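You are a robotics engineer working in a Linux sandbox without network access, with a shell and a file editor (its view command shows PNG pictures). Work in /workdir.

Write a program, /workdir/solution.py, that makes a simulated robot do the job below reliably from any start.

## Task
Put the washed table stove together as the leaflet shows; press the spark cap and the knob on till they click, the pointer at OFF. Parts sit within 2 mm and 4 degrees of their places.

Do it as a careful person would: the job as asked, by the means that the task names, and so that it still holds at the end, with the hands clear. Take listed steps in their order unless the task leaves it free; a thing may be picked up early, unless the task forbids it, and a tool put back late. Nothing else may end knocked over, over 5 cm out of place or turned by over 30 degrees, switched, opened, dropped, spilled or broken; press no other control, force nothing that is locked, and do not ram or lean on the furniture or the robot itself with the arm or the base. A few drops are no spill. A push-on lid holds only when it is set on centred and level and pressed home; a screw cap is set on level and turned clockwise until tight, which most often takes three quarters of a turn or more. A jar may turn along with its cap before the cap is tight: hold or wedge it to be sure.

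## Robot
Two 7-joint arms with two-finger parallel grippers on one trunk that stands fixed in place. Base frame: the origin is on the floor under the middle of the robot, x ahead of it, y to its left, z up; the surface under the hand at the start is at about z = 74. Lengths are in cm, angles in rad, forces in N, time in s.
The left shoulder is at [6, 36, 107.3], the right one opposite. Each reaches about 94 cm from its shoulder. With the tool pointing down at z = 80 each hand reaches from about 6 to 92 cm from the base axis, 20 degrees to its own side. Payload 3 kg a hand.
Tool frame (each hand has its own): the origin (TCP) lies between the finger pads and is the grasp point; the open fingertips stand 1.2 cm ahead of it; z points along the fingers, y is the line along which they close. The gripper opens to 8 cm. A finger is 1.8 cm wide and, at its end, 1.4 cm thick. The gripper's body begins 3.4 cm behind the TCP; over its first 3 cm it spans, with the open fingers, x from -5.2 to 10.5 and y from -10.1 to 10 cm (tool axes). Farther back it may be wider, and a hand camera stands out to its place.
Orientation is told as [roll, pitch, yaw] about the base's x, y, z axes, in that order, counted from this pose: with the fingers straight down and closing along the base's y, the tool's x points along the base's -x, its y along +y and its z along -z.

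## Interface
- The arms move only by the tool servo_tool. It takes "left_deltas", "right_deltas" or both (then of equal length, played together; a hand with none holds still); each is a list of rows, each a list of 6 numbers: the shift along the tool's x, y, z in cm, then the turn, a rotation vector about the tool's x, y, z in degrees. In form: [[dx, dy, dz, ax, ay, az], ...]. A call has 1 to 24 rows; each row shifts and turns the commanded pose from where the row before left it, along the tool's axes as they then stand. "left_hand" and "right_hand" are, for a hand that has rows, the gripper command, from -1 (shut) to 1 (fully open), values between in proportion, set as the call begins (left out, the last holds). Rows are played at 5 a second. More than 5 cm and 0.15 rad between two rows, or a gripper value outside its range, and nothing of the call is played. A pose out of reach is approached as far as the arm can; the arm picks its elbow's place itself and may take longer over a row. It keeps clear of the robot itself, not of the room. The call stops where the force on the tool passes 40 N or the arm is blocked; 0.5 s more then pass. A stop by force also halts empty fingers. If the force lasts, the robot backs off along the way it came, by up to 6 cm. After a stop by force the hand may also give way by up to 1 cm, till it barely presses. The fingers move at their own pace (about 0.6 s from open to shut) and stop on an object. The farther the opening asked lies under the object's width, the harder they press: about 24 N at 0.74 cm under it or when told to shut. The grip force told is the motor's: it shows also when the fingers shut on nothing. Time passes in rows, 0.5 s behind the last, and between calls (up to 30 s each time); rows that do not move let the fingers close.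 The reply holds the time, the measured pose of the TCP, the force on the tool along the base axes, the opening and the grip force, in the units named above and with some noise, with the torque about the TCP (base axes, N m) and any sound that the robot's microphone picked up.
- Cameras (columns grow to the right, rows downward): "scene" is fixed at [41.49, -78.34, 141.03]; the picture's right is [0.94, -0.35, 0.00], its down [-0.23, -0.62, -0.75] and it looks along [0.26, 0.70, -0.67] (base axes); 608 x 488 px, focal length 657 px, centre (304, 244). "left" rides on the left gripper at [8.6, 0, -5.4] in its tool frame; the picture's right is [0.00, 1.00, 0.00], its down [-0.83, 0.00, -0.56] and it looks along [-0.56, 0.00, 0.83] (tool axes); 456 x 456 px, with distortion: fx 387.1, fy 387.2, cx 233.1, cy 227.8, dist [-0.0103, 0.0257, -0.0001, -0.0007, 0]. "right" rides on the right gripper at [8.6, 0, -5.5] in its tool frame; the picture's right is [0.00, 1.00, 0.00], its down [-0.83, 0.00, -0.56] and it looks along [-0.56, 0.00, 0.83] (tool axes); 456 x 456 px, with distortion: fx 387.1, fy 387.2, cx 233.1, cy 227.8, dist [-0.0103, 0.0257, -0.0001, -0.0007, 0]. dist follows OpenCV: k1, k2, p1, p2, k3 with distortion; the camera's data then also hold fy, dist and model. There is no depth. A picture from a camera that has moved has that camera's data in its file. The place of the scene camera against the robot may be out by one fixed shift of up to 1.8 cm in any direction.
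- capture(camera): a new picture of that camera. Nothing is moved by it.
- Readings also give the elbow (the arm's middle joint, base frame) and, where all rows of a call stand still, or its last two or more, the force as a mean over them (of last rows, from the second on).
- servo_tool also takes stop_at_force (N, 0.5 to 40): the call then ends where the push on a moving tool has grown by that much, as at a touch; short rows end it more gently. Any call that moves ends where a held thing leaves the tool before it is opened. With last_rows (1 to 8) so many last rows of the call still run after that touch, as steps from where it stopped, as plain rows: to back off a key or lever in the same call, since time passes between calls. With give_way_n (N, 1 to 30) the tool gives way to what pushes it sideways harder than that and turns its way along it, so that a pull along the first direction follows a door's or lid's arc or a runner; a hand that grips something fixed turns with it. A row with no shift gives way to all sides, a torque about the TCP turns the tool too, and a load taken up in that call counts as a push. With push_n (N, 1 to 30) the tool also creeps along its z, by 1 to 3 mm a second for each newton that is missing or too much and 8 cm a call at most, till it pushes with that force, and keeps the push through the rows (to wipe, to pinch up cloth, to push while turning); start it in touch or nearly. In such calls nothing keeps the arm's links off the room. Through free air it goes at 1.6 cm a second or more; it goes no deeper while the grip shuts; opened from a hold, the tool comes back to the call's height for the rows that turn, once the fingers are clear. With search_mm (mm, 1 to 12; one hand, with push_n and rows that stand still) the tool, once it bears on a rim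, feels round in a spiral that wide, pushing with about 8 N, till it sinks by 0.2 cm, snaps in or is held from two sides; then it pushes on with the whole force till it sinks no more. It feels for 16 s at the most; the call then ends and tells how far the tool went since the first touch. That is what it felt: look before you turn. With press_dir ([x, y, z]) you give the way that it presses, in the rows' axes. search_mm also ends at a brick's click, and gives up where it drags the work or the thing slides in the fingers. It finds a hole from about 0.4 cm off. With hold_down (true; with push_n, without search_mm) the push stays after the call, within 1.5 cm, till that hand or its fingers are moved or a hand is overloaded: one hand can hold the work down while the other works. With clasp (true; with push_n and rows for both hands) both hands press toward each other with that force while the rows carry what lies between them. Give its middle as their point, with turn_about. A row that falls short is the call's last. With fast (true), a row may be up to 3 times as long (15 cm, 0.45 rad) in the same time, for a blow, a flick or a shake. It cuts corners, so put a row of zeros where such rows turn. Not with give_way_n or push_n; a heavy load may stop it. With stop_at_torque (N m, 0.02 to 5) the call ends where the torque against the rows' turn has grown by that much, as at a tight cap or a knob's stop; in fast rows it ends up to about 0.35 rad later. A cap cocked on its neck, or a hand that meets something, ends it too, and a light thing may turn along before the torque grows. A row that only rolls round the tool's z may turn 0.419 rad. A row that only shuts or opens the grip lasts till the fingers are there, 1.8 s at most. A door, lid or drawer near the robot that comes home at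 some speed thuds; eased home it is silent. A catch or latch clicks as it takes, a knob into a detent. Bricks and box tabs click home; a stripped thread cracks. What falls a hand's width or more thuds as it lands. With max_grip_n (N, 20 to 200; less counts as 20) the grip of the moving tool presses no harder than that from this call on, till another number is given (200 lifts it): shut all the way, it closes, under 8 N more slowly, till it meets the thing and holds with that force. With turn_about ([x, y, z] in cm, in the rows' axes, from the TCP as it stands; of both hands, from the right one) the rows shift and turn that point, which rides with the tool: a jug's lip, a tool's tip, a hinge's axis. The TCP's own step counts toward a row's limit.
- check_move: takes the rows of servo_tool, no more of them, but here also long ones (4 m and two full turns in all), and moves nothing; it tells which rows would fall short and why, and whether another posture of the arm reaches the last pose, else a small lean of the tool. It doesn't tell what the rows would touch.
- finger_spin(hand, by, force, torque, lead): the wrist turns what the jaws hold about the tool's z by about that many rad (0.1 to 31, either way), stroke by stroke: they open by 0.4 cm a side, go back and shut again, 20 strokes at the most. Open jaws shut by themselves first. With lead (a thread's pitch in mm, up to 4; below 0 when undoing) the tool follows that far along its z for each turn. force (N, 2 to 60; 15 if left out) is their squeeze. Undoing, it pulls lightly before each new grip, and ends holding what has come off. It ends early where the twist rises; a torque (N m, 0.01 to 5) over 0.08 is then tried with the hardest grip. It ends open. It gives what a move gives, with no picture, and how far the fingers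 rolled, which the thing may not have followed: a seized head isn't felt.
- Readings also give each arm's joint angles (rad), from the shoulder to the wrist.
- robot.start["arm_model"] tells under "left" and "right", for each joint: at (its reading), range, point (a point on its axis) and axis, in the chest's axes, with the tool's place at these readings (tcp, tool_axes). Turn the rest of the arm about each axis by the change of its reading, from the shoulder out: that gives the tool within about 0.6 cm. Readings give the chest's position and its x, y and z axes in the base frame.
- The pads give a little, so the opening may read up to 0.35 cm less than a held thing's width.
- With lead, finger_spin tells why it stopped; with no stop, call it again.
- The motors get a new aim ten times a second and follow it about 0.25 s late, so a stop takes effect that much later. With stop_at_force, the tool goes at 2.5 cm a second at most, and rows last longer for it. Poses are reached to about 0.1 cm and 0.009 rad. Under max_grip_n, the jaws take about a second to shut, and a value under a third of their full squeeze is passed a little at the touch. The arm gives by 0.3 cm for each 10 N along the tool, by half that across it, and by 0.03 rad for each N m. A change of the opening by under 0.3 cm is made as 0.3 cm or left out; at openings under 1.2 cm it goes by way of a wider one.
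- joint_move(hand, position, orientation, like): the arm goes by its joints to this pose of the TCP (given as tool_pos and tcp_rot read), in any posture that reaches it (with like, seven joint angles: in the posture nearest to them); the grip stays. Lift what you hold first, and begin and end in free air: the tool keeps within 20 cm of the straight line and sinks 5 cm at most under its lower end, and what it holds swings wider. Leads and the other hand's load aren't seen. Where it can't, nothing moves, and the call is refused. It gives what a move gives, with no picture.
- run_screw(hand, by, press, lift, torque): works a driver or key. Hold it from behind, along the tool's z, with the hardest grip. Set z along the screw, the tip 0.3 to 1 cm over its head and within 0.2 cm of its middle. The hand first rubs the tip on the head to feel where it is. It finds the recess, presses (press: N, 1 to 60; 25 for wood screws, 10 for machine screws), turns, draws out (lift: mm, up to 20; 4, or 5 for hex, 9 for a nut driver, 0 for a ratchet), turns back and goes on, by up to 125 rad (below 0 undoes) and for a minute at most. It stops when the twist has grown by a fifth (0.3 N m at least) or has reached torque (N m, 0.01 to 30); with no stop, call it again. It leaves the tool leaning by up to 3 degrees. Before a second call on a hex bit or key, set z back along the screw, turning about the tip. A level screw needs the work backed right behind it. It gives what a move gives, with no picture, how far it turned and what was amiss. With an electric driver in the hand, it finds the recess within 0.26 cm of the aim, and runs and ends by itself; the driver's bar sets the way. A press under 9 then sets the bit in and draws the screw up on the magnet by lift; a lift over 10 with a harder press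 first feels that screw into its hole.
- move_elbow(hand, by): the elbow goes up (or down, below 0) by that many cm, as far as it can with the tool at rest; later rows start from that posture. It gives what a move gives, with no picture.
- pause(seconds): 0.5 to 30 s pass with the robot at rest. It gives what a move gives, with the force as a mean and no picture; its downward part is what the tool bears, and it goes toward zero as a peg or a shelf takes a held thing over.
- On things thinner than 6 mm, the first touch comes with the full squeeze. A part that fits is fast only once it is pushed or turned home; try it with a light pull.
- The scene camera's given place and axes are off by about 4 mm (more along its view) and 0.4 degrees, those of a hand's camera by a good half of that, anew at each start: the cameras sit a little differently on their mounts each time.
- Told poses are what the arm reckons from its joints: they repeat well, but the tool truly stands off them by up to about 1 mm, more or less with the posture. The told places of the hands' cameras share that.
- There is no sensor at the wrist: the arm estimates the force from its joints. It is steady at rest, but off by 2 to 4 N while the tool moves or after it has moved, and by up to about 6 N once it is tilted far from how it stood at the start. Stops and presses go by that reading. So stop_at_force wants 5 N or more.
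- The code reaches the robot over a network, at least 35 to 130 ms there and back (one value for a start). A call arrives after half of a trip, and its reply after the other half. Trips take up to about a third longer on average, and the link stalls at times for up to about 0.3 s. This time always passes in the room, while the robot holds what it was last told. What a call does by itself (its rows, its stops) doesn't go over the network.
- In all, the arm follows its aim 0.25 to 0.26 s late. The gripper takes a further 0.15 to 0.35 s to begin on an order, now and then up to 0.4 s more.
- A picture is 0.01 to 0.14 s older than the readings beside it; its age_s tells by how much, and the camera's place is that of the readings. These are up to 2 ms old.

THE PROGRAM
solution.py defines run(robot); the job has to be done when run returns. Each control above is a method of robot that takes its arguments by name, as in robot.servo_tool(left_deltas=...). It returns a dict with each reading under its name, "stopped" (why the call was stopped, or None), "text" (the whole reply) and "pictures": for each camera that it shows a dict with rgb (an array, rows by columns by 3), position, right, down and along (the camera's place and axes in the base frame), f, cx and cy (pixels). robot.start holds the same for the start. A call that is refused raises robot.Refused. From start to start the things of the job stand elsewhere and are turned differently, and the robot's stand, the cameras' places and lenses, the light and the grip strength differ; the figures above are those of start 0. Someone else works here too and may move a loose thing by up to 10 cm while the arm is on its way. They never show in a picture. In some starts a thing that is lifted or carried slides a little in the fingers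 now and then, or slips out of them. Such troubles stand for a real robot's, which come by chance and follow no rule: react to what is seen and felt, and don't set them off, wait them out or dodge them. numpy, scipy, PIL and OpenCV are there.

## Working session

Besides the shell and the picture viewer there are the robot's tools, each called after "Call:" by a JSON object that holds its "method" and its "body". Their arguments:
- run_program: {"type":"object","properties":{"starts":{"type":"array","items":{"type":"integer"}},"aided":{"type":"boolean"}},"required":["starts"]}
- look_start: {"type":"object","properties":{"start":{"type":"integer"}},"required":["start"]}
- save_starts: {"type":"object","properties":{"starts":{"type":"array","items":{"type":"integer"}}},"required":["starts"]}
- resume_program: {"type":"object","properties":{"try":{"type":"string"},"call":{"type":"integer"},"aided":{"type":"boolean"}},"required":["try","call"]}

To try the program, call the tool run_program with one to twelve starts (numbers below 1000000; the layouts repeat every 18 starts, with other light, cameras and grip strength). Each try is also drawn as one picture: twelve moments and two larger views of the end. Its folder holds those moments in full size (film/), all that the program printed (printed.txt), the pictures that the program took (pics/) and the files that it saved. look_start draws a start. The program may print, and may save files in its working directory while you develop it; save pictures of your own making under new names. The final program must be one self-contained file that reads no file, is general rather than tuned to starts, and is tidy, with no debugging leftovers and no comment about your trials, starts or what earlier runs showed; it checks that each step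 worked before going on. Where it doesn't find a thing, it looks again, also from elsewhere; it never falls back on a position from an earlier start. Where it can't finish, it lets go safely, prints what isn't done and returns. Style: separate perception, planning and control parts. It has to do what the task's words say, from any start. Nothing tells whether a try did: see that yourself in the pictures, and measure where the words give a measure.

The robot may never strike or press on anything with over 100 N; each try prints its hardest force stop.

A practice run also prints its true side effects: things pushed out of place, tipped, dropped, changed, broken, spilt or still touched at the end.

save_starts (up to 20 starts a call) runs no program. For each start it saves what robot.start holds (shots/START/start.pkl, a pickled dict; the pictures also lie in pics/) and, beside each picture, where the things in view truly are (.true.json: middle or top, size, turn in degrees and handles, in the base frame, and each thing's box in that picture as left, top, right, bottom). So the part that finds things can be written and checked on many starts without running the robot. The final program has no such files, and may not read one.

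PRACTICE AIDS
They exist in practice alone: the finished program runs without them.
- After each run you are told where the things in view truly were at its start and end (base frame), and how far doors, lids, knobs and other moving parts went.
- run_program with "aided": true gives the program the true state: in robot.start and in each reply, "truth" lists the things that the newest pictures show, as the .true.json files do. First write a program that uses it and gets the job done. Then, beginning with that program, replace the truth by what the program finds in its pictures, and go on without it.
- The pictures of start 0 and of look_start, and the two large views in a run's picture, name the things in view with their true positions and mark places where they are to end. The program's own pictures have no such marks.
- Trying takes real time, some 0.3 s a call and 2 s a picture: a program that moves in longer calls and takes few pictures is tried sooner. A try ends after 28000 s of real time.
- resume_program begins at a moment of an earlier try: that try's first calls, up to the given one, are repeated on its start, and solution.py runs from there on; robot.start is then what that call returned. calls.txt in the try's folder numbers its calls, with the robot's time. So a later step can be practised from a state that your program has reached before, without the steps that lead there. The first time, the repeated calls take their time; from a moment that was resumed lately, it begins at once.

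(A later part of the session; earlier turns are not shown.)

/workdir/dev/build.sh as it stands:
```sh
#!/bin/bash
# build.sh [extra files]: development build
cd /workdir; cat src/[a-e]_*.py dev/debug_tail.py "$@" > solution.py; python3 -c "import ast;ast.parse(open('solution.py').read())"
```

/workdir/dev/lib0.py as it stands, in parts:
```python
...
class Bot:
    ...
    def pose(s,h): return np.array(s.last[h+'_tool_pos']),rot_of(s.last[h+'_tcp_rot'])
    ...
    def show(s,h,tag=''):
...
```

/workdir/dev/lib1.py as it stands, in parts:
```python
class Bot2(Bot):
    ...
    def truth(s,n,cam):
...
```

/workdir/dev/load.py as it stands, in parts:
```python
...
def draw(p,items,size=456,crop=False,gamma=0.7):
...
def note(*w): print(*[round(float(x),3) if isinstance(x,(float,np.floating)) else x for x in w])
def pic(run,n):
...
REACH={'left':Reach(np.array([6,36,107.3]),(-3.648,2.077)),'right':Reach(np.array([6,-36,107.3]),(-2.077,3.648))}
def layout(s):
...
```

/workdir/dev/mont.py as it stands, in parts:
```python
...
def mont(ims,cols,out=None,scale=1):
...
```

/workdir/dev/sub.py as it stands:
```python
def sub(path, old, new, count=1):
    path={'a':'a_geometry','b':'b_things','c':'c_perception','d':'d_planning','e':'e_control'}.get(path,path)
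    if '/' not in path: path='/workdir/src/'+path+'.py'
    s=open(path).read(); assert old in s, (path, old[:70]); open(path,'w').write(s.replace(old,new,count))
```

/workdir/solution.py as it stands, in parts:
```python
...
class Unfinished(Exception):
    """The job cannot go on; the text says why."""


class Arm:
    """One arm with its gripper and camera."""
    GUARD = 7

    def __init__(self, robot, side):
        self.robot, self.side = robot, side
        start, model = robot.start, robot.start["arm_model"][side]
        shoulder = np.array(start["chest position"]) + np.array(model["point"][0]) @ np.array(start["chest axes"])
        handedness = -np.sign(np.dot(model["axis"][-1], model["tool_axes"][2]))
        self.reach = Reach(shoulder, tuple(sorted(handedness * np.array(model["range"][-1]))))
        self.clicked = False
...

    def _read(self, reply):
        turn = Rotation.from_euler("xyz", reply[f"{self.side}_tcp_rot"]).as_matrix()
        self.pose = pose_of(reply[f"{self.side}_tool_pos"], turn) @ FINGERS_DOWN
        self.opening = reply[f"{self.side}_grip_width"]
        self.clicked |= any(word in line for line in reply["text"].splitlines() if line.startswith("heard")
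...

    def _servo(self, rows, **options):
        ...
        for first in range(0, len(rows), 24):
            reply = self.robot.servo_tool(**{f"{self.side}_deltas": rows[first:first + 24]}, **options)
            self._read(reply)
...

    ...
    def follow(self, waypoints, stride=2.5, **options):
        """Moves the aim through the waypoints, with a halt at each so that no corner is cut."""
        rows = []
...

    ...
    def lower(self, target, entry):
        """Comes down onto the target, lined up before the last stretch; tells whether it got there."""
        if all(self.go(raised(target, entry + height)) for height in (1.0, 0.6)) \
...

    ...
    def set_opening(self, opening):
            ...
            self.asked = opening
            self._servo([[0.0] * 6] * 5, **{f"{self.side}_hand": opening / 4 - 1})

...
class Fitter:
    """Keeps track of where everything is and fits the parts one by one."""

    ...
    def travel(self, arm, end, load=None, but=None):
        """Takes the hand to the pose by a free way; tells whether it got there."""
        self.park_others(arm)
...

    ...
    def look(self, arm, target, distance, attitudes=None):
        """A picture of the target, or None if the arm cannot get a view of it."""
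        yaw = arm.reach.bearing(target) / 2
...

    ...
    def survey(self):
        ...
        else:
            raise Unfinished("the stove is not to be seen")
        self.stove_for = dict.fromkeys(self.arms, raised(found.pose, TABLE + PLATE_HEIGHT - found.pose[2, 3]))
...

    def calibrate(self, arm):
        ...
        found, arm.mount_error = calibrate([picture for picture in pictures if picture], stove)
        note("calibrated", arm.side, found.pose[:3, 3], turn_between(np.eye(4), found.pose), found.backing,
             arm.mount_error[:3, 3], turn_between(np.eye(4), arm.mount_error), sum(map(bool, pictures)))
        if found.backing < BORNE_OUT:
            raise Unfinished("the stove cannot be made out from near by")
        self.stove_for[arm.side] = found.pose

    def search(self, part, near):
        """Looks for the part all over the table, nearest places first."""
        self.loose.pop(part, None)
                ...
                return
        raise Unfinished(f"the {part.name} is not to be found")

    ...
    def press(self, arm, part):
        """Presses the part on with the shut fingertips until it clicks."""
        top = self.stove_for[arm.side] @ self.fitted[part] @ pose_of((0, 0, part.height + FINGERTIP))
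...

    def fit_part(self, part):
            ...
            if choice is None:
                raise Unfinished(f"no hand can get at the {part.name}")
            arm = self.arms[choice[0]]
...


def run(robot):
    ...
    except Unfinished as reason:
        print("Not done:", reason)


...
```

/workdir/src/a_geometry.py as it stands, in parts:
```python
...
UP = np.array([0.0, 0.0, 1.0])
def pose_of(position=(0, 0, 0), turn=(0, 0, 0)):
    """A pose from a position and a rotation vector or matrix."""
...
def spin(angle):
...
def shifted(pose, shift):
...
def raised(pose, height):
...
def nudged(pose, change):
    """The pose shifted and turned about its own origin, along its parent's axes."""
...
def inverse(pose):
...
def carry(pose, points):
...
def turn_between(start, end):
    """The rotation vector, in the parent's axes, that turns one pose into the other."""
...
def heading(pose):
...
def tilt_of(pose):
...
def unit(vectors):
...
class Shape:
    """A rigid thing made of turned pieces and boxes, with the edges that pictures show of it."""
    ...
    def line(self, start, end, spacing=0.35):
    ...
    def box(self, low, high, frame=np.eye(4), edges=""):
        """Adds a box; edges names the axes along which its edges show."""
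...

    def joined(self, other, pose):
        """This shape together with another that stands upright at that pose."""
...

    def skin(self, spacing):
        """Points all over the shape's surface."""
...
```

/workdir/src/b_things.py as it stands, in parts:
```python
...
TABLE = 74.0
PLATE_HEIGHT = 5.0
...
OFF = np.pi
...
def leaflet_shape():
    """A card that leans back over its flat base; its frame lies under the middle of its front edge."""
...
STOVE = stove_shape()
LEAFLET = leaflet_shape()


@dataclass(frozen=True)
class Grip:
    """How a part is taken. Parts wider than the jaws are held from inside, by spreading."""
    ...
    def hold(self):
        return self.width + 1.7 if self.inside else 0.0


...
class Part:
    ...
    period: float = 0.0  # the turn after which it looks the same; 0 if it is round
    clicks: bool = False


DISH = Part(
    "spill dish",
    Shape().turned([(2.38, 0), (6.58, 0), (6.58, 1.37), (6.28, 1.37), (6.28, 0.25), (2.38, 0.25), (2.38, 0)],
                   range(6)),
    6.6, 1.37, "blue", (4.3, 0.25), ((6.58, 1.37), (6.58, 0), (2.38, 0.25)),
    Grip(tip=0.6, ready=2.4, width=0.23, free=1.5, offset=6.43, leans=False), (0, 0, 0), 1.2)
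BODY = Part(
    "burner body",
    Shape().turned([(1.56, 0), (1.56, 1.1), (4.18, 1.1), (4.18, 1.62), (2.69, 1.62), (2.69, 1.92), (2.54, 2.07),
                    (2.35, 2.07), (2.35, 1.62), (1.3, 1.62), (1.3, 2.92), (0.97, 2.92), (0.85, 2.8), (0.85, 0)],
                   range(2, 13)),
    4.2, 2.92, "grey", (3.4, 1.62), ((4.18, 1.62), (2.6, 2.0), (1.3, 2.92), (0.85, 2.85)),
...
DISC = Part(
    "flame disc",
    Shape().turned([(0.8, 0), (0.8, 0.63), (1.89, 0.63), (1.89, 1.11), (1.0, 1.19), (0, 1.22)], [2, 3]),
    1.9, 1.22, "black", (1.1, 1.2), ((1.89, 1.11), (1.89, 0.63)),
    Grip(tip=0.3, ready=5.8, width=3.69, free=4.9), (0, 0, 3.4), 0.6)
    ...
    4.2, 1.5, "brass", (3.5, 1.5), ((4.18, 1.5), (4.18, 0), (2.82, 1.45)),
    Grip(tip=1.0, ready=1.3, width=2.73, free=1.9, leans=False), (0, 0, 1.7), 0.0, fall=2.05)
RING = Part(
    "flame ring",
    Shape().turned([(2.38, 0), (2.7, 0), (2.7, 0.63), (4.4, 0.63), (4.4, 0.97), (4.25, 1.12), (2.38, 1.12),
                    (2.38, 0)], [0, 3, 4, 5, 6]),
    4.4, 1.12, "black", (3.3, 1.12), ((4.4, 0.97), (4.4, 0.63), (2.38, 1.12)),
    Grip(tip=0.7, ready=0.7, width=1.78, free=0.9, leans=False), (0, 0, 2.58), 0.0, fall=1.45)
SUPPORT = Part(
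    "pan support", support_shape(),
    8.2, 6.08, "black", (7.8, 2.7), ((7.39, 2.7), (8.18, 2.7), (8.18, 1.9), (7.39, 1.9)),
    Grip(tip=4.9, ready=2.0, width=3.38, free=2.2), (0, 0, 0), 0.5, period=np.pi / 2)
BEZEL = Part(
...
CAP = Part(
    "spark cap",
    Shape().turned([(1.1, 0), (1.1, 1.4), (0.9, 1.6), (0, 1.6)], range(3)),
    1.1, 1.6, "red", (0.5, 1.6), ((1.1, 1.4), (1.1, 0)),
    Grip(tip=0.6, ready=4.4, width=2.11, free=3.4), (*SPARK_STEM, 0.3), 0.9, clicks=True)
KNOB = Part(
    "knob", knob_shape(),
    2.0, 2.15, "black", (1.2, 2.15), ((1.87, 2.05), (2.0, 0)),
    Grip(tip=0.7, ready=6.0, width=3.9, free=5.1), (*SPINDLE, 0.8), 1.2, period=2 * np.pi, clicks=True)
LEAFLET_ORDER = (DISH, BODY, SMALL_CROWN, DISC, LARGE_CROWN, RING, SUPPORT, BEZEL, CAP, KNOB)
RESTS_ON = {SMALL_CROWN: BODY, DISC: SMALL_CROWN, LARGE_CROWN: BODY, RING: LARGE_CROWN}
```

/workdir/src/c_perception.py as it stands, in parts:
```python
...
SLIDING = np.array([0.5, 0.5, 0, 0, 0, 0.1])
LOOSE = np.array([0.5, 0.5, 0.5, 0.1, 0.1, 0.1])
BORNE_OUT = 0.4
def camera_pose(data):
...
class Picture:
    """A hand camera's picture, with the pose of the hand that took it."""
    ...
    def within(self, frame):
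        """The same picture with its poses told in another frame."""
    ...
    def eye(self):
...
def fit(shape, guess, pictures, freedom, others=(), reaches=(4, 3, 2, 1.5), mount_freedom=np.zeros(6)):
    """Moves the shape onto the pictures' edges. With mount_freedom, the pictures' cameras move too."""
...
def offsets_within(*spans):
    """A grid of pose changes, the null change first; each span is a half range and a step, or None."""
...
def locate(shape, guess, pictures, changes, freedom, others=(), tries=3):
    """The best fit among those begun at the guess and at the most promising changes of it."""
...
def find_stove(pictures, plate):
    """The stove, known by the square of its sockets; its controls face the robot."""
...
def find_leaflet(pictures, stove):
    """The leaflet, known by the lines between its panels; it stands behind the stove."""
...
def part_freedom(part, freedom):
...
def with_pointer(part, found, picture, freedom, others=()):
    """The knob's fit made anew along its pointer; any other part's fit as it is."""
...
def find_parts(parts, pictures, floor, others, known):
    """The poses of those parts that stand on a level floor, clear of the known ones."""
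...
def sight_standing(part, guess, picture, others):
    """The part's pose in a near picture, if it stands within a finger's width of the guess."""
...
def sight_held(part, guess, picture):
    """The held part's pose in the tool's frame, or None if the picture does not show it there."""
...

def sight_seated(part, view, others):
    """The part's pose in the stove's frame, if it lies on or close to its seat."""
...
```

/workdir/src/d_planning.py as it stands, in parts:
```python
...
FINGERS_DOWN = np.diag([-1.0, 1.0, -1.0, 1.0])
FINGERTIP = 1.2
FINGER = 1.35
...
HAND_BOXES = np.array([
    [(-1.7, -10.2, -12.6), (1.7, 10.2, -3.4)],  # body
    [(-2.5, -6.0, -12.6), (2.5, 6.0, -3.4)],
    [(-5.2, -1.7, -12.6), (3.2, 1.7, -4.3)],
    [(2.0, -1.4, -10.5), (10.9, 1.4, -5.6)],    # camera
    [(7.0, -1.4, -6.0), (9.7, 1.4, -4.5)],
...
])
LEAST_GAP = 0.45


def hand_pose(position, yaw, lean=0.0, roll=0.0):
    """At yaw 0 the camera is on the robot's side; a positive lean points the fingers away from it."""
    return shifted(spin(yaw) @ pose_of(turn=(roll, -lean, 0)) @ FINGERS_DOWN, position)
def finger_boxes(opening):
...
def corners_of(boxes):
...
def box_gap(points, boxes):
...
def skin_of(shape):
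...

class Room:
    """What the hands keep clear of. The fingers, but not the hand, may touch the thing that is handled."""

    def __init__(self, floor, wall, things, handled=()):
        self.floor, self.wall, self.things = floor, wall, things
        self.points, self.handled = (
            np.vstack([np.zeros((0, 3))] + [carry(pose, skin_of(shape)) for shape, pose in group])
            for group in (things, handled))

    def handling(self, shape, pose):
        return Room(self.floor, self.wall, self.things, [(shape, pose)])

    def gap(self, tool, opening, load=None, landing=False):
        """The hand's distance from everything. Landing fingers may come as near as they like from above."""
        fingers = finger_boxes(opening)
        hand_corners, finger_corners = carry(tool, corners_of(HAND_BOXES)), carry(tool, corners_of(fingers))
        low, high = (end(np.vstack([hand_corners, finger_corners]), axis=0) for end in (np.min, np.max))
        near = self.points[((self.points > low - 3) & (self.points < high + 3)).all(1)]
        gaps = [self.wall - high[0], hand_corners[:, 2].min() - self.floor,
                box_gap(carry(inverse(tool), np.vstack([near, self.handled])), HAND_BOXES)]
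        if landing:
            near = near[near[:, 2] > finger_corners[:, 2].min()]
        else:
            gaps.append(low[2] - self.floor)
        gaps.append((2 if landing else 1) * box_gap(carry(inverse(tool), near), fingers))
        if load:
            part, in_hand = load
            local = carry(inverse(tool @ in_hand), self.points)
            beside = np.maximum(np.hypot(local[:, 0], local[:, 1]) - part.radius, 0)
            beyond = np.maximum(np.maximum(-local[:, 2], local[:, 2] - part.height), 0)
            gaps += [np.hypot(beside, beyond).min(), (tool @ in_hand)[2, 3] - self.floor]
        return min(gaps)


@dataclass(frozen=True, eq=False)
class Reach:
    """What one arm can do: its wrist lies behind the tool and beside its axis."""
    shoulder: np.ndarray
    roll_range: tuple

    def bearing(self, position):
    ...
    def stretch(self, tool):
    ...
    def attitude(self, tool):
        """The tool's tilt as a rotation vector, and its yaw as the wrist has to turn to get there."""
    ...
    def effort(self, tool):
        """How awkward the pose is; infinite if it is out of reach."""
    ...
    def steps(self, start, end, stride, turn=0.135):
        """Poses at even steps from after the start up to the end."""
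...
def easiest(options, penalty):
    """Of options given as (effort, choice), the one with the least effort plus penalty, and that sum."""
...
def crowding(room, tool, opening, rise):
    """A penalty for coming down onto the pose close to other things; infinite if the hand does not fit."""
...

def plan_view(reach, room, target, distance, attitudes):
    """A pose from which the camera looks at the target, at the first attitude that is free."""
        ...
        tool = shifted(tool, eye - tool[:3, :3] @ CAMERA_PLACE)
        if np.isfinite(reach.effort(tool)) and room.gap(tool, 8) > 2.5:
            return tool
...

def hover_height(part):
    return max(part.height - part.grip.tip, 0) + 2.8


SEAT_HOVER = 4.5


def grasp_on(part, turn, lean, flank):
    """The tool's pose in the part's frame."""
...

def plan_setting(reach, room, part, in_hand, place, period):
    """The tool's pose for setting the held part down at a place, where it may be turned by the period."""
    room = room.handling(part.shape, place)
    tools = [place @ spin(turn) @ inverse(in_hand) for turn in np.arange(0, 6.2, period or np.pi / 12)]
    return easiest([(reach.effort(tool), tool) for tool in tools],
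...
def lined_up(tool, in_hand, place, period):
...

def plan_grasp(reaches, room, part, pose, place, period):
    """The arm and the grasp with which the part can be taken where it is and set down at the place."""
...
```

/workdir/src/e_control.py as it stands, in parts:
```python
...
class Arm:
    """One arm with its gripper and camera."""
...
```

View /workdir/pics/a.png

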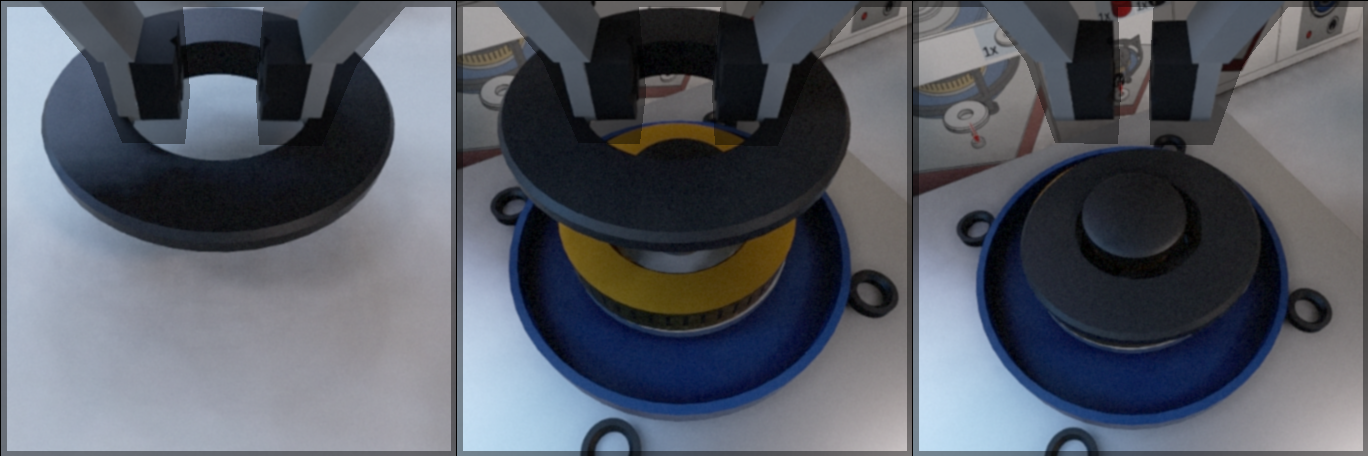

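```bash
cd /workdir/dev; cat > x1.py <<'EOF'


def run(robot):
    rng = np.random.default_rng(0)
    for side, sg in (('left', 1), ('right', -1)):
        arm = Arm(robot, side); other = Arm(robot, 'right' if sg > 0 else 'left')
        other.follow([hand_pose((38, -sg * 45, 102), 0)])
        for k in range(5):
            target = hand_pose((rng.uniform(48, 70), rng.uniform(-6, 14), 85 + 3), rng.uniform(-1, 1))
            arm.follow([raised(target, 3)]); out = []
            size = (0.3, 0.3, 0.2, 0.5, 0.3)[k]
            b = arm.reach.bearing(target[:3, 3]); away = spin(b)[:3, :3] @ (size, size, size)
            aim = target
            for i in range(3):
                arm.follow([shifted(aim, away), aim], 0.5)
                err = arm.pose[:3, 3] - target[:3, 3]; out.append(spin(-b)[:3, :3] @ err)
                if i < 2: aim = nudged(aim, np.concatenate([-err, turn_between(arm.pose, target)]))
            rot = turn_between(arm.pose, target)
            arm.follow([raised(arm.aim, -1.5)], 0.5, stop_at_force=7)
            out.append(spin(-b)[:3, :3] @ (arm.pose[:3, 3] - target[:3, 3] + (0, 0, 1.5)))
            print(side[0], size, *[np.round(o * 100).astype(int) for o in out], np.round(rot * 1000).astype(int), np.round(turn_between(arm.pose, target) * 1000).astype(int))
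        arm.follow([hand_pose((38, sg * 45, 102), 0)])
EOF
bash build.sh dev/x1.py
```

```text
(no output)
```

Call:
{"method": "run_program", "body": {"starts": [8]}}

```text
start 8: the program ran to its end; ended at 198 s after 70 calls; force stops 0; side effects: none; picture: runs/018_start8/film.png
truly, at the start (base frame, cm): blue spill dish middle [58.6, -3.0, 74.7], turned -93.0 degrees; burner body middle [44.4, -2.8, 75.4], turned -85.0 degrees; small brass crown middle [69.6, 37.8, 75.0], turned -21.0 degrees; small flame disc middle [40.7, 35.3, 74.6], turned -124.0 degrees; large brass crown middle [40.4, -23.0, 74.7], turned -68.0 degrees; black flame ring middle [43.4, 56.4, 74.5], turned -166.0 degrees; pan support middle [56.6, 38.8, 77.0], turned -85.0 degrees; chrome bezel middle [40.8, -12.5, 74.3], turned 151.0 degrees; stove knob middle [61.3, -15.5, 75.1], turned -85.0 degrees; red spark cap middle [63.6, 51.8, 74.8], turned -173.0 degrees; table stove middle [53.5, 16.0, 77.5], turned -90.0 degrees; stove leaflet middle [76.4, 8.0, 88.7], turned -90.0 degrees; coconut cham-cham middle [46.8, -42.2, 75.5], turned -180.0 degrees; press handle middle [44.8, 64.3, 74.8], turned -180.0 degrees; steel katori bowl middle [32.8, -38.5, 75.4], turned 90.0 degrees; sweets plate middle [46.8, -45.0, 74.8], turned 90.0 degrees
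truly, at the end (base frame, cm): blue spill dish middle [58.6, -3.0, 74.7], turned -93.0 degrees; burner body middle [44.4, -2.8, 75.4], turned -85.0 degrees; small brass crown middle [69.6, 37.8, 75.0], turned -21.0 degrees; small flame disc middle [40.7, 35.3, 74.6], turned -124.0 degrees; large brass crown middle [40.4, -23.0, 74.7], turned -68.0 degrees; black flame ring middle [43.4, 56.4, 74.5], turned -166.0 degrees; pan support middle [56.6, 38.8, 77.0], turned -85.0 degrees; chrome bezel middle [40.8, -12.5, 74.3], turned 151.0 degrees; stove knob middle [61.3, -15.5, 75.1], turned -85.0 degrees; red spark cap middle [63.6, 51.8, 74.8], turned -173.0 degrees; steel noodle bowl middle [31.8, 65.3, 75.4], turned -90.0 degrees; press handle middle [44.8, 64.3, 74.8], turned -180.0 degrees; red yoke middle [45.9, 76.8, 74.9], turned -90.0 degrees; steel katori bowl middle [32.8, -49.5, 75.4], turned 90.0 degrees
l 0.3 [ 5 -6 -3] [-1  1 -6] [1 3 5] [3 0 7] [5 4 0] [3 2 0]
l 0.3 [ 2  0 -1] [-2 -2 -3] [1 0 1] [-1  0  1] [-10   2  -1] [-10   2  -2]
l 0.2 [ 0 -1 -8] [ 8  3 -1] [-5 -6  2] [-5 -6  9] [3 0 0] [3 0 0]
l 0.5 [ 6 -1  0] [-1 -3  2] [-3 -1 -1] [-6 -4 -3] [3 2 1] [2 1 3]
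l 0.3 [14  2 -6] [-7 -8  0] [-2  7  3] [-2  7  4] [2 3 3] [2 3 3]
r 0.3 [-3348 -1481    71] [24 -4 15] [4 1 2] [ 2  0 -3] [-5  0 -1] [-3  0 -3]
r 0.3 [-3101 -1911    78] [-6  2 -4] [-6  1 -3] [-6  2 -1] [-3  0  1] [0 0 1]
r 0.2 [-3294 -1587    78] [ 16   4 -31] [-5  4  0] [0 1 2] [ 4  4 -6] [ 4  4 -6]
r 0.5 [-2961 -2116    75] [ -7 -14   4] [ 0 -7 -2] [ 2 -5  4] [-4 -3  1] [-4 -3  1]
r 0.3 [-2993 -2102   102] [ 28  -6 -21] [0 7 2] [4 8 0] [3 6 1] [3 6 1]
```

```bash
cd /workdir/runs; grep -h -m2 "stopped in" 012_start23/notes.txt | cut -c60-400; head -c 1500 015_start11/calls.txt; echo; grep -c "" 015_start11/calls.txt; grep -h reply 015_start11/notes.txt 014_start12/notes.txt | cut -c1-260 | sed -n '1,4p;11,13p'
```

```text
0, 0.1] 4.98 stopped in row 2 (right hand): the force on the tool changed by as much as was asked; the commanded pose now lies on the row's line, as far along as the tool go []
4, 0.7] 3.9 stopped in row 3 (right hand): the force on the tool changed by as much as was asked; the commanded pose now lies on the row's line, as far along as the tool go []
1 2.0 s servo_tool
2 3.7 s servo_tool
3 3.8 s capture
4 3.9 s capture
5 9.0 s servo_tool
6 9.3 s capture
7 10.4 s servo_tool
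8 11.4 s servo_tool
9 12.4 s servo_tool
10 13.5 s servo_tool
11 14.4 s servo_tool
12 16.8 s servo_tool
13 17.7 s servo_tool
14 17.8 s capture
15 17.9 s capture
16 20.8 s servo_tool
17 20.9 s capture
18 21.9 s servo_tool
19 23.5 s servo_tool
20 25.1 s servo_tool
21 25.9 s servo_tool
22 27.0 s servo_tool
23 29.3 s servo_tool
24 30.3 s servo_tool
25 30.4 s capture
26 30.4 s capture
27 33.3 s servo_tool
28 33.3 s capture
29 34.3 s servo_tool
30 35.1 s servo_tool
31 36.0 s servo_tool
32 36.8 s servo_tool
33 37.5 s servo_tool
34 38.3 s servo_tool
35 39.1 s servo_tool
36 39.8 s servo_tool
37 42.2 s servo_tool
38 43.1 s servo_tool
39 43.2 s capture

39
[9s c3 p-1]   reply right [ 93.47 -28.93  80.01] [-6.0, 0.7, 0.2] 0.35 stopped in row 22 (right hand): the force on the tool passed its limit at 240 N (the readings are from after the stop); the commanded pose is now the measured o []
[10s c5 p0]   reply right [ 93.64 -28.92  79.97] [-6.8, -0.2, 0.4] 0.0 stopped in row 2 (right hand): the force on the tool changed by as much as was asked; the commanded pose now lies on the row's line, as far along as the tool go []
[11s c6 p0]   reply right [ 93.91 -28.88  79.81] [-7.2, -0.8, 1.4] 0.0 stopped in row 3 (right hand): the force on the tool passed its limit at 129 N (the readings are from after the stop); the commanded pose is now the measured on []
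[12s c7 p0]   reply right [ 94.48 -28.8   79.45] [-15.0, -1.2, 3.1] 0.0 stopped in row 3 (right hand): the force on the tool passed its limit at 116 N (the readings are from after the stop); the commanded pose is now the measured on []
[26s c17 p1]   reply right [ 94.79 -28.73  78.55] [-10.2, -0.7, 3.2] 0.0 stopped in row 2 (right hand): the force on the tool passed its limit at 66 N (the readings are from after the stop); the commanded pose is now the measured one []
[27s c18 p1]   reply right [ 95.   -28.59  78.43] [-18.9, -2.2, 1.7] 0.0 stopped in row 3 (right hand): the force on the tool passed its limit at 57 N (the readings are from after the stop); the commanded pose is now the measured one []
[11s c4 p-1]   reply right [ 84.81 -40.04  86.  ] [-0.4, 0.4, 0.1] 0.0 stopped in row 12 (right hand): the force on the tool changed by as much as was asked; the commanded pose now lies on the row's line, as far along as the tool g []
```

```bash
cd /workdir/dev; grep -h -A1 "held spill" ../runs/012_start*/notes.txt | grep stove; python3 - <<'EOF'
from load import *
ims=[]
for s,n in ((20,18),(22,18),(23,19)):
    p=pic(s,n); st=pose_of(np.array(p.truth['table stove']['centre'])+[2.5,0,1.5]); d=pose_of(np.array(p.truth['blue spill dish']['centre'])-[0,0,0.7])
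    ims.append(draw(p,[(STOVE,st,[(DISH.shape,d)])]))
mont(ims,3,'/workdir/pics/a.png')
EOF
```

```text
[140s c65 p24] stove [ 0.013 -0.02  -0.013] 0.001 0.354 114
[82s c45 p18] stove [-0.013 -0.014  0.006] 0.0 0.744 104
[82s c42 p18] stove [-0.044 -0.029  0.007] -0.0 0.737 99
[86s c49 p19] stove [-0.038  0.012  0.021] -0.001 0.723 105
[95s c51 p20] stove [-0.02  -0.044 -0.002] 0.001 0.762 105
```

View /workdir/pics/a.png

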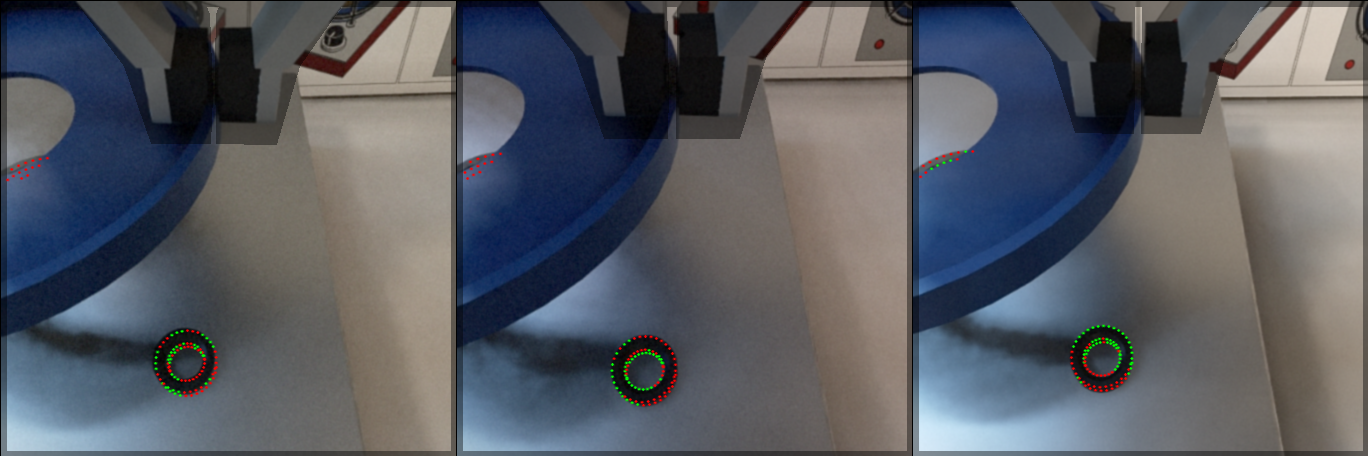

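```bash
cd /workdir/dev; python3 - <<'EOF'
from sub import sub
def between(f,a,b):
    s=open('/workdir/src/'+f+'.py').read(); i=s.index(a); return s[i:s.index(b,i)] if b else s[i:]
sub('a',between('a_geometry','    def joined(','    def skin('),'')
# things
sub('b','''LEAFLET = leaflet_shape()
''','''LEAFLET = leaflet_shape()
# In the leaflet's frame: the wall may begin right behind it, with a sill as deep as its top leans.
WALL = 12.9
SILL = Shape().box((8.2, -45, 21), (8.9, 65, 27))
''')
sub('b','''        return self.width + 1.7 if self.inside else 0.0
''','''        return self.width + 1.6 if self.inside else 0.0

    def holds_at(self, opening):
        return abs(opening - self.width) < min(0.4, 0.6 * self.width)
''')
sub('b','''    clicks: bool = False

''','''    clicks: bool = False

    @property
    def touch(self):
        """The radius and height at which fingertips can rest on it."""
        return self.face if self.radius > 2.5 and self is not BODY else (0.0, self.height)

    @property
    def home(self):
        """Its pose in the stove's frame when it is fitted."""
        return pose_of(self.seat, (0, 0, OFF if self is KNOB else 0))

''')
sub('b','width=2.73, free=1.9, leans=False), (0, 0, 1.7), 0.0, fall=2.05)','width=2.85, free=1.9, leans=False), (0, 0, 1.7), 0.0, fall=2.05)')
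sub('b','width=1.78, free=0.9, leans=False), (0, 0, 2.58), 0.0, fall=1.45)','width=1.9, free=0.9, leans=False), (0, 0, 2.58), 0.0, fall=1.45)')
sub('b','width=3.38','width=3.5')
# perception
sub('c',between('c_perception','def sight_seated(',None),'''def sight_stove(view, others):
    """The stove's fit in a near picture that is told in the frame where the stove is expected."""
    return locate(STOVE, np.eye(4), [view], offsets_within((0.4, 0.1), (0.4, 0.1)),
                  np.array([0.05, 0.05, 0.02, 0, 0, 0.003]), others, tries=2)


def is_perched(part, pose):
    return pose[2, 3] - part.seat[2] > 0.28 or tilt_of(pose) > 0.06


def sight_seated(part, view, others):
    """The part's pose in the stove's frame, if it lies on or close to its seat."""
    changes = offsets_within((1.0, 0.2), (1.0, 0.2), (0.6, 0.2), (0.09, 0.09), (0.09, 0.09)) + (0, 0, 0.5, 0, 0, 0)
    freedom = part_freedom(part, LOOSE)
    anyhow = with_pointer(part, locate(part.shape, part.home, [view], changes, freedom, others, 4), view, freedom, others)
    changes = offsets_within((0.3, 0.075), (0.3, 0.075), None, None, None, (0.06, 0.02) if part.period else None)
    freedom = part_freedom(part, np.array([0.2, 0.2, 0.01, 0.002, 0.002, 0.05]))
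    seated = with_pointer(part, locate(part.shape, part.home, [view], changes, freedom, others, 4), view, freedom, others)
    note("seated", part.name, seated.pose[:3, 3] - part.seat, heading(seated.pose), seated.backing, seated.count,
         "anyhow", anyhow.pose[:3, 3] - part.seat, tilt_of(anyhow.pose), anyhow.backing)
    found = anyhow if is_perched(part, anyhow.pose) and anyhow.backing > seated.backing + 0.07 else seated
    return found.pose if found.backing > BORNE_OUT else None
''')
# planning
sub('d',between('d_planning','class Room:','@dataclass(frozen=True, eq=False)\nclass Reach'),'''class Room:
    """What the hands keep clear of. The fingers, but not the hand, may touch the thing that is handled."""

    def __init__(self, floor, wall, things, handled=()):
        self.floor, self.wall, self.things = floor, wall, things
        self.points, self.handled = (
            np.vstack([np.zeros((0, 3))] + [carry(pose, skin_of(shape)) for shape, pose in group])
            for group in (things, handled))

    def handling(self, shape, pose):
        return Room(self.floor, self.wall, self.things, [(shape, pose)])

    def points_near(self, low, high):
        return self.points[((self.points > low - 3) & (self.points < high + 3)).all(1)]

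    def part_gap(self, part, pose):
        """The distance of the drum that holds the part from the other things."""
        middle, size = pose[:3, 3], part.radius + part.height
        local = carry(inverse(pose), self.points_near(middle - size, middle + size))
        beside = np.maximum(np.hypot(local[:, 0], local[:, 1]) - part.radius, 0)
        beyond = np.maximum(np.maximum(-local[:, 2], local[:, 2] - part.height), 0)
        return np.hypot(beside, beyond).min(initial=10)

    def gap(self, tool, opening, load=None, landing=False):
        """The hand's distance from everything. Landing fingers may come as near as they like from above."""
        fingers = finger_boxes(opening)
        hand_corners, finger_corners = carry(tool, corners_of(HAND_BOXES)), carry(tool, corners_of(fingers))
        low, high = (end(np.vstack([hand_corners, finger_corners]), axis=0) for end in (np.min, np.max))
        near = self.points_near(low, high)
        gaps = [self.wall - high[0], hand_corners[:, 2].min() - self.floor,
                box_gap(carry(inverse(tool), np.vstack([near, self.handled])), HAND_BOXES)]
        if landing:
            near = near[near[:, 2] > finger_corners[:, 2].min()]
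        else:
            gaps.append(low[2] - self.floor)
        gaps.append((2 if landing else 1) * box_gap(carry(inverse(tool), near), fingers))
        if load:
            part, in_hand = load
            gaps += [self.part_gap(part, tool @ in_hand), (tool @ in_hand)[2, 3] - self.floor]
        return min(gaps)


''')
sub('d','''def plan_view(reach, room, target, distance, attitudes):''','''def plan_view(reach, room, target, distance, attitudes, load=None):''')
sub('d','room.gap(tool, 8) > 2.5','room.gap(tool, 8, load) > 2.5')
sub('d','''def hover_height(part):
    return max(part.height - part.grip.tip, 0) + 2.8


SEAT_HOVER = 4.5


''','''def hover_height(part):
    return max(part.height - part.grip.tip, 0) + HOVER


''')
sub('d','''LEAST_GAP = 0.45
''','''LEAST_GAP = 0.45
HOVER, SEAT_HOVER = 2.8, 4.5
YAWS = np.arange(24) * np.pi / 12
DRAW = np.array([-8.0, 0, 0])
''')
sub('d',between('d_planning','def plan_grasp(',None),'''def plan_grasp(reaches, room, part, pose, place):
    """The arm and the grasp with which the part can be taken where it is and set down at the place."""
    turns = np.pi / 4 + np.arange(4) * np.pi / 2 if part is SUPPORT else YAWS
    leans = (0, 0.12, -0.12, 0.24, -0.24, 0.36) if part.grip.leans else (0,)
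    grasps = [grasp_on(part, *choice) for choice in itertools.product(turns, leans, (1, -1)[:1 + (part is DISH)])]
    around = room.handling(part.shape, pose)

    def penalty(choice):
        side, grasp = choice
        taking = crowding(around, pose @ grasp, max(part.grip.ready, part.grip.width), hover_height(part))
        if not np.isfinite(taking):
            return taking
        return taking + plan_setting(reaches[side], room, part, inverse(grasp), place)[1] - 1.5

    return easiest([(reaches[side].effort(pose @ grasp) + 1.5, (side, grasp)) for side in reaches for grasp in grasps],
                   penalty)[0]


def plan_draw(reaches, room, part, pose):
    """The arm and the pose of its open hand with which one fingertip can draw the part toward the robot."""
    if min(room.part_gap(part, shifted(pose, share * DRAW)) for share in (0.25, 0.5, 0.75, 1)) < 0.3:
        return None
    radius, height = part.touch
    spot, options = pose[:3, 3] + (-radius, 0, height), []
    for side, yaw, lean, finger in itertools.product(reaches, YAWS, (0, -0.45, -0.7, -0.9), (-4.6, 4.6)):
        tool = hand_pose(0, yaw, lean)
        tool = shifted(tool, spot - carry(tool, (0.9 * np.sign(lean), finger, FINGERTIP)))
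        options.append((reaches[side].effort(tool), (side, tool)))
    return easiest(options, lambda choice: max(crowding(room, shifted(choice[1], share * DRAW), 8, HOVER)
                                               for share in (0, 0.5, 1)))[0]


def plan_touch(reach, room, part, pose):
    """The upright hand's pose, and its opening, with both fingertips resting on the part."""
    radius, height = part.touch
    opening = max(2 * radius - FINGER, 0)
    tools = [hand_pose(carry(pose, (0, 0, height)) + FINGERTIP * UP, yaw) for yaw in YAWS]
    options = [(reach.effort(tool) + 20 * radius * abs(tool[:3, 1] @ pose[:3, 2]), tool) for tool in tools]
    return easiest(options, lambda tool: crowding(room, raised(tool, 0.1), opening, HOVER))[0], opening


def plan_route(reach, room, start, end, opening, load=None):
    """Waypoints that lift the hand and take it across as low as is safe, and those that bring it in from there."""
    def clear(waypoints, margin):
        return all(reach.stretch(pose) < 71.6 and room.gap(pose, opening, load) >= margin
                   for first, second in zip(waypoints, waypoints[1:])
                   for pose in reach.steps(first, second, max(2 * margin, 0.8)))

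    def ways_out(pose, care):
        margin = care * min(0.8 * room.gap(pose, opening, load), 0.8)
        for back, aside in ((0, 0), (7, 0), (0, -5), (0, 5), (14, 0), (7, -7), (7, 7), (16, -7), (16, 7), (24, 0)):
            bend = shifted(pose, (0, aside, 0))
            way = [pose] + [bend] * bool(aside) + [shifted(bend, (-back, 0, 0))] * bool(back)
            if clear(way, margin):
                yield way, margin

    for care in (1, 0.4):
        pairs = itertools.product(ways_out(start, care), list(ways_out(end, care)))
        for (out, out_margin), (back, back_margin) in sorted(pairs, key=lambda pair: len(pair[0][0] + pair[1][0])):
            for lift in (0, 1.5, 3, 5, 7, 9, 12, 16):
                level = max(out[-1][2, 3], back[-1][2, 3]) + lift
                first, last = (raised(pose, level - pose[2, 3]) for pose in (out[-1], back[-1]))
                if clear([first, last], 0.5 + 0.8 * care) and clear([out[-1], first], out_margin) \\
                        and clear([back[-1], last], back_margin):
                    return out[1:] + [first, last], back[::-1]
    return None
''')
sub('d','''def plan_setting(reach, room, part, in_hand, place, period):
    """The tool's pose for setting the held part down at a place, where it may be turned by the period."""''','''def plan_setting(reach, room, part, in_hand, place):
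    """The tool's pose for setting the held part down at a place, and the effort of it."""''')
sub('d','np.arange(0, 6.2, period or np.pi / 12)','np.arange(0, 6.2, part.period or YAWS[1])')
EOF
cat > /workdir/src/e_control.py <<'EOF'


# ======================================================================================
# Control
# ======================================================================================

OFF_CENTRE = 0.125  # a part farther than this off the burner's axis is slid back
OFF_TURN = 0.04     # a part turned by more than this is set on anew


class Unfinished(Exception):
    """The job cannot go on; the text says why."""


class Arm:
    """One arm with its gripper and camera."""
    GUARD = {"stop_at_force": 7}
    REST = [[0.0] * 6]

    def __init__(self, robot, side):
        self.robot, self.side = robot, side
        start, model = robot.start, robot.start["arm_model"][side]
        shoulder = np.array(start["chest position"]) + np.array(model["point"][0]) @ np.array(start["chest axes"])
        handedness = -np.sign(np.dot(model["axis"][-1], model["tool_axes"][2]))
        self.reach = Reach(shoulder, tuple(sorted(handedness * np.array(model["range"][-1]))))
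        self.clicks = 0
        self._read(start)
        self.aim, self.asked = self.pose, self.opening
        self.mount = inverse(self.pose) @ camera_pose(start["pictures"][side])
        self.mount_error = np.eye(4)
        self.stove_error = np.eye(4)  # how far off this arm reckons the stove
        self.load = None              # the part in the hand and its pose in the tool's frame

    def _read(self, reply):
        turn = Rotation.from_euler("xyz", reply[f"{self.side}_tcp_rot"]).as_matrix()
        self.pose = pose_of(reply[f"{self.side}_tool_pos"], turn) @ FINGERS_DOWN
        self.opening = reply[f"{self.side}_grip_width"]
        self.clicks += any(word in line for line in reply["text"].splitlines() if line.startswith("heard")
                           for word in ("snap", "click"))

    def _servo(self, rows, **options):
        """Plays the rows; tells whether the tool followed them to their end."""
        for first in range(0, len(rows), 24):
            reply = self.robot.servo_tool(**{f"{self.side}_deltas": rows[first:first + 24]}, **options)
            self._read(reply)
            if reply["stopped"]:
                break
        else:
            if is_near(self.pose, self.aim, 1.0, 0.05):
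                return True
        self.aim = self.pose
        return False

    def picture(self, data=None):
        data = data or self.robot.capture(camera=self.side)["pictures"][self.side]
        return Picture(data, camera_pose(data) @ inverse(self.mount), self.opening, self.mount_error)

    def follow(self, waypoints, stride=2.5, **options):
        """Moves the aim through the waypoints, with a halt at each so that no corner is cut."""
        rows = []
        for waypoint in waypoints:
            if np.abs(waypoint - self.aim).max() < 1e-3:
                continue
            rows += self.REST * bool(rows)
            for pose in self.reach.steps(self.aim, waypoint, stride):
                step, self.aim = inverse(self.aim) @ pose, pose
                rows.append([*step[:3, 3].tolist(), *np.degrees(turn_between(np.eye(4), step)).tolist()])
        return self._servo(rows, **options)

    def aim_for(self, target, share=1.0):
        """The aim that makes up for that share of how far the tool stands off the target."""
        return nudged(self.aim, share * np.concatenate([target[:3, 3] - self.pose[:3, 3], turn_between(self.pose, target)]))

    def settle(self, target):
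        """Comes as near to the target as the joints' friction allows, backing off a little for each new try."""
        for tolerance in np.linspace(0.03, 0.065, 7):
            miss = target[:3, 3] - self.pose[:3, 3]
            if np.hypot(*miss[:2]) < tolerance and is_near(self.pose, target, 0.15, 0.008):
                break
            aim = self.aim_for(target, 0.8)
            if not self.follow([shifted(aim, (0.2, 0.2, 0.3)), aim], 0.5, **self.GUARD):
                return False
        return True

    def lower(self, target, entry, exactly=False):
        """Comes down onto the target, lined up before the last stretch; tells whether it got there."""
        above = raised(target, entry + 0.3)
        if all(self.follow([self.aim_for(raised(above, height))], 0.5, **self.GUARD) for height in (0.5, 0)) \
                and (not exactly or self.settle(above)):
            self.follow([raised(self.aim, target[2, 3] - self.pose[2, 3])], 0.3, **self.GUARD)
        return is_near(self.pose, target, 0.25, 0.05)

    def rise(self, height):
        return self.follow([raised(self.aim, height)], 1.2)

    def set_opening(self, opening):
        if abs(opening - self.asked) > 0.05:
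            self.asked = opening
            self._servo(self.REST * 5, **{f"{self.side}_hand": opening / 4 - 1})

    def push_down(self, force):
        self._servo(self.REST * 8, push_n=force)
        self.aim = self.pose

    def slide(self, touch, shift):
        """Bears lightly on what lies under the fingertips at that pose and slides it along."""
        if not self.lower(raised(touch, 0.4), 0):
            return
        self.follow([raised(self.aim, -0.9)], 0.1, stop_at_force=6)
        self.follow([raised(self.aim, -0.15)], 0.1)
        goal = self.pose[:3, 3] + shift
        for _ in range(4):
            miss = (goal - self.pose[:3, 3]) * (1, 1, 0)
            if np.linalg.norm(miss) < 0.045 or not self.follow([shifted(self.aim, miss)], 0.5):
                break


class Fitter:
    """Keeps track of where everything is and fits the parts one by one."""

    def __init__(self, robot):
        self.robot = robot
        self.arms = {side: Arm(robot, side) for side in ("left", "right")}
        self.reaches = {side: arm.reach for side, arm in self.arms.items()}
        self.busy = self.arms["left"]
        self.stove = self.leaflet = None
        self.loose = {}    # poses in the base frame
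        self.fitted = {}   # poses in the stove's frame, of parts on or close to their seats
        self.cleared = {}  # the poses on the table from which parts were taken
        self.clicked = set()

    # ----- what is known

    @property
    def floor(self):
        return self.stove[2, 3] - PLATE_HEIGHT

    def on_stove(self, but=None):
        return [(part.shape, pose) for part, pose in self.fitted.items() if part is not but]

    def things(self, but=None):
        return [(STOVE, self.stove), (LEAFLET, self.leaflet),
                *[(shape, self.stove @ pose) for shape, pose in self.on_stove(but)],
                *[(part.shape, pose) for part, pose in self.loose.items() if part is not but]]

    def room(self, but=None):
        front = pose_of(self.leaflet[:3, 3])
        return Room(self.floor, front[0, 3] + WALL, self.things(but) + [(SILL, front)])

    def release_pose(self, part):
        """Where in the stove's frame the part is to be let go: on the axis, as far as the part below allows."""
        pose = raised(part.home, part.fall + 0.1 * part.clicks)
        if part in RESTS_ON:
            astray = self.fitted[RESTS_ON[part]][:2, 3]
            pose[:2, 3] = astray - (0 if part.fall else np.clip(astray, -0.04, 0.04))
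        return pose

    def faults(self, part):
        """What is amiss with the part, as far as the last pictures of it show."""
        if part not in self.fitted:
            return {"not fitted"}
        pose = self.fitted[part]
        found = {"perched": is_perched(part, pose),
                 "turned": part.period and abs(wrapped(heading(pose) - heading(part.home), part.period)) > OFF_TURN,
                 "off centre": part in (DISC, RING) and RING in self.fitted and np.hypot(*pose[:2, 3]) > OFF_CENTRE,
                 "not clicked": part.clicks and part not in self.clicked}
        return {fault for fault in found if found[fault]}

    # ----- getting about

    def route(self, arm, end, but=None):
        """Takes the hand to the pose by a free way; tells whether it got there."""
        way = plan_route(arm.reach, self.room(but), arm.aim, end, arm.opening, arm.load)
        if way and arm.follow(way[0]) and arm.follow(way[1], 1.0, **arm.GUARD):
            return True
        note("route failed", arm.side, bool(way), arm.pose[:3, 3], end[:3, 3])
        arm.follow([shifted(arm.aim, (-1, 0, 3))], 1.0, **arm.GUARD)
        return False

    def park(self, arm):
        rest = hand_pose((38, 1.25 * arm.reach.shoulder[1], 102), 0)
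        if not any(is_near(arm.aim, rest, 1, 0.1) or self.route(arm, rest) for _ in range(4)):
            raise Unfinished(f"the {arm.side} hand finds no free way back")

    def travel(self, arm, end, but=None):
        """As route, with the other arm out of the way."""
        self.busy = arm
        for other in self.arms.values():
            if other is not arm:
                self.park(other)
        return self.route(arm, end, but)

    def look(self, arm, target, distance, attitudes=None):
        """A picture of the target, or None if the arm cannot get a view of it."""
        yaw = arm.reach.bearing(target) / 2
        attitudes = attitudes or [(yaw + turn, lean) for lean in (0, 0.25, 0.5) for turn in (0, 0.6, -0.6)]
        tool = plan_view(arm.reach, self.room(), np.asarray(target, float), distance, attitudes, arm.load)
        if not arm.load:
            arm.set_opening(8)
        return arm.picture() if tool is not None and self.travel(arm, tool) else None

    def nearer_arm(self, place):
        return self.arms["left" if place[1] > self.stove[1, 3] else "right"]

    # ----- finding things

    def survey(self):
        """Finds the stove, the leaflet and the parts, and how each camera sits on its hand."""
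        pictures = [arm.picture(self.robot.start["pictures"][side]) for side, arm in self.arms.items()]
        found = find_stove(pictures, TABLE + PLATE_HEIGHT)
        for side, y in (("left", 18), ("right", -18), ("left", 8), ("right", -8), ("left", 40), ("right", -40)):
            if found and found.backing > 0.55 and found.count > 180:
                break
            arm, other = self.arms[side], self.arms["right" if side == "left" else "left"]
            other.follow([hand_pose((38, 1.25 * other.reach.shoulder[1], 108), 0)])
            arm.follow([hand_pose((45, y, 108), 0)])
            pictures.append(arm.picture())
            found = find_stove(pictures[-1:], TABLE + PLATE_HEIGHT)
        else:
            raise Unfinished("the stove is not to be seen")
        self.stove = raised(found.pose, TABLE + PLATE_HEIGHT - found.pose[2, 3])
        self.leaflet = find_leaflet(pictures, self.stove).pose
        wide, stoves = [], []
        for arm in self.arms.values():
            self.stove = self.calibrate(arm)
            stoves.append(self.stove)
            side = np.sign(arm.reach.shoulder[1])
            wide += [self.look(arm, carry(self.stove, (x, side * y, -PLATE_HEIGHT)), 42) for x, y in ((9, 20), (-7, 26))]
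        for arm, stove in zip(self.arms.values(), stoves):
            arm.stove_error = inverse(self.stove) @ stove
        wide = [picture for picture in wide if picture]
        leaflet = find_leaflet(wide, self.stove)
        note("leaflet", leaflet.pose[:3, 3], heading(leaflet.pose), leaflet.backing)
        self.leaflet = leaflet.pose
        self.loose = find_parts(LEAFLET_ORDER, wide, self.floor, self.things(), {})

    def calibrate(self, arm):
        """Works out from several views how the camera sits on the hand; gives the stove's pose."""
        yaw, pictures = arm.reach.bearing(self.stove[:3, 3]) / 2, []
        for x, y, distance, turn, lean, roll in ((-5, 0, 27, 0, 0, 0), (-3, -4, 17, 1.1, 0, 0), (1, 0, 18, 0, 0.35, 0),
                                                 (-3, 4, 17, -1.1, 0, 0), (-9, 0, 20, 0, -0.15, 0.3)):
            attitudes = [(yaw + share * turn, lean + extra, share * roll) for extra in (0, 0.15) for share in (1, 0.6)]
            pictures.append(self.look(arm, carry(self.stove, (x, y, 0)), distance, attitudes))
        pictures = [picture for picture in pictures if picture]
        if len(pictures) > 2:
            found, arm.mount_error = calibrate(pictures, self.stove)
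            note("calibrated", arm.side, found.pose[:3, 3], turn_between(np.eye(4), found.pose), found.backing,
                 arm.mount_error[:3, 3], turn_between(np.eye(4), arm.mount_error), len(pictures))
            if found.backing > BORNE_OUT:
                return found.pose
        raise Unfinished("the stove cannot be made out from near by")

    def search(self, part, near):
        """Looks for the part all over the table, nearest places first."""
        spots = [carry(self.stove, (x, y, -PLATE_HEIGHT)) for x in (-12, 2, 16) for y in (-32, -17, 0, 17, 34)]
        for spot in sorted(spots, key=lambda spot: np.linalg.norm((spot - near)[:2])):
            picture = self.look(self.nearer_arm(spot), spot, 36)
            if picture and self.spot(part, picture):
                return
        raise Unfinished(f"the {part.name} is not to be found")

    def spot(self, part, picture):
        """Notes where the picture shows the part, on the table or on the stove's plate; tells whether it does."""
        for floor in (self.floor, self.floor + PLATE_HEIGHT):
            found = find_parts([part], [picture], floor, self.things(), self.loose)
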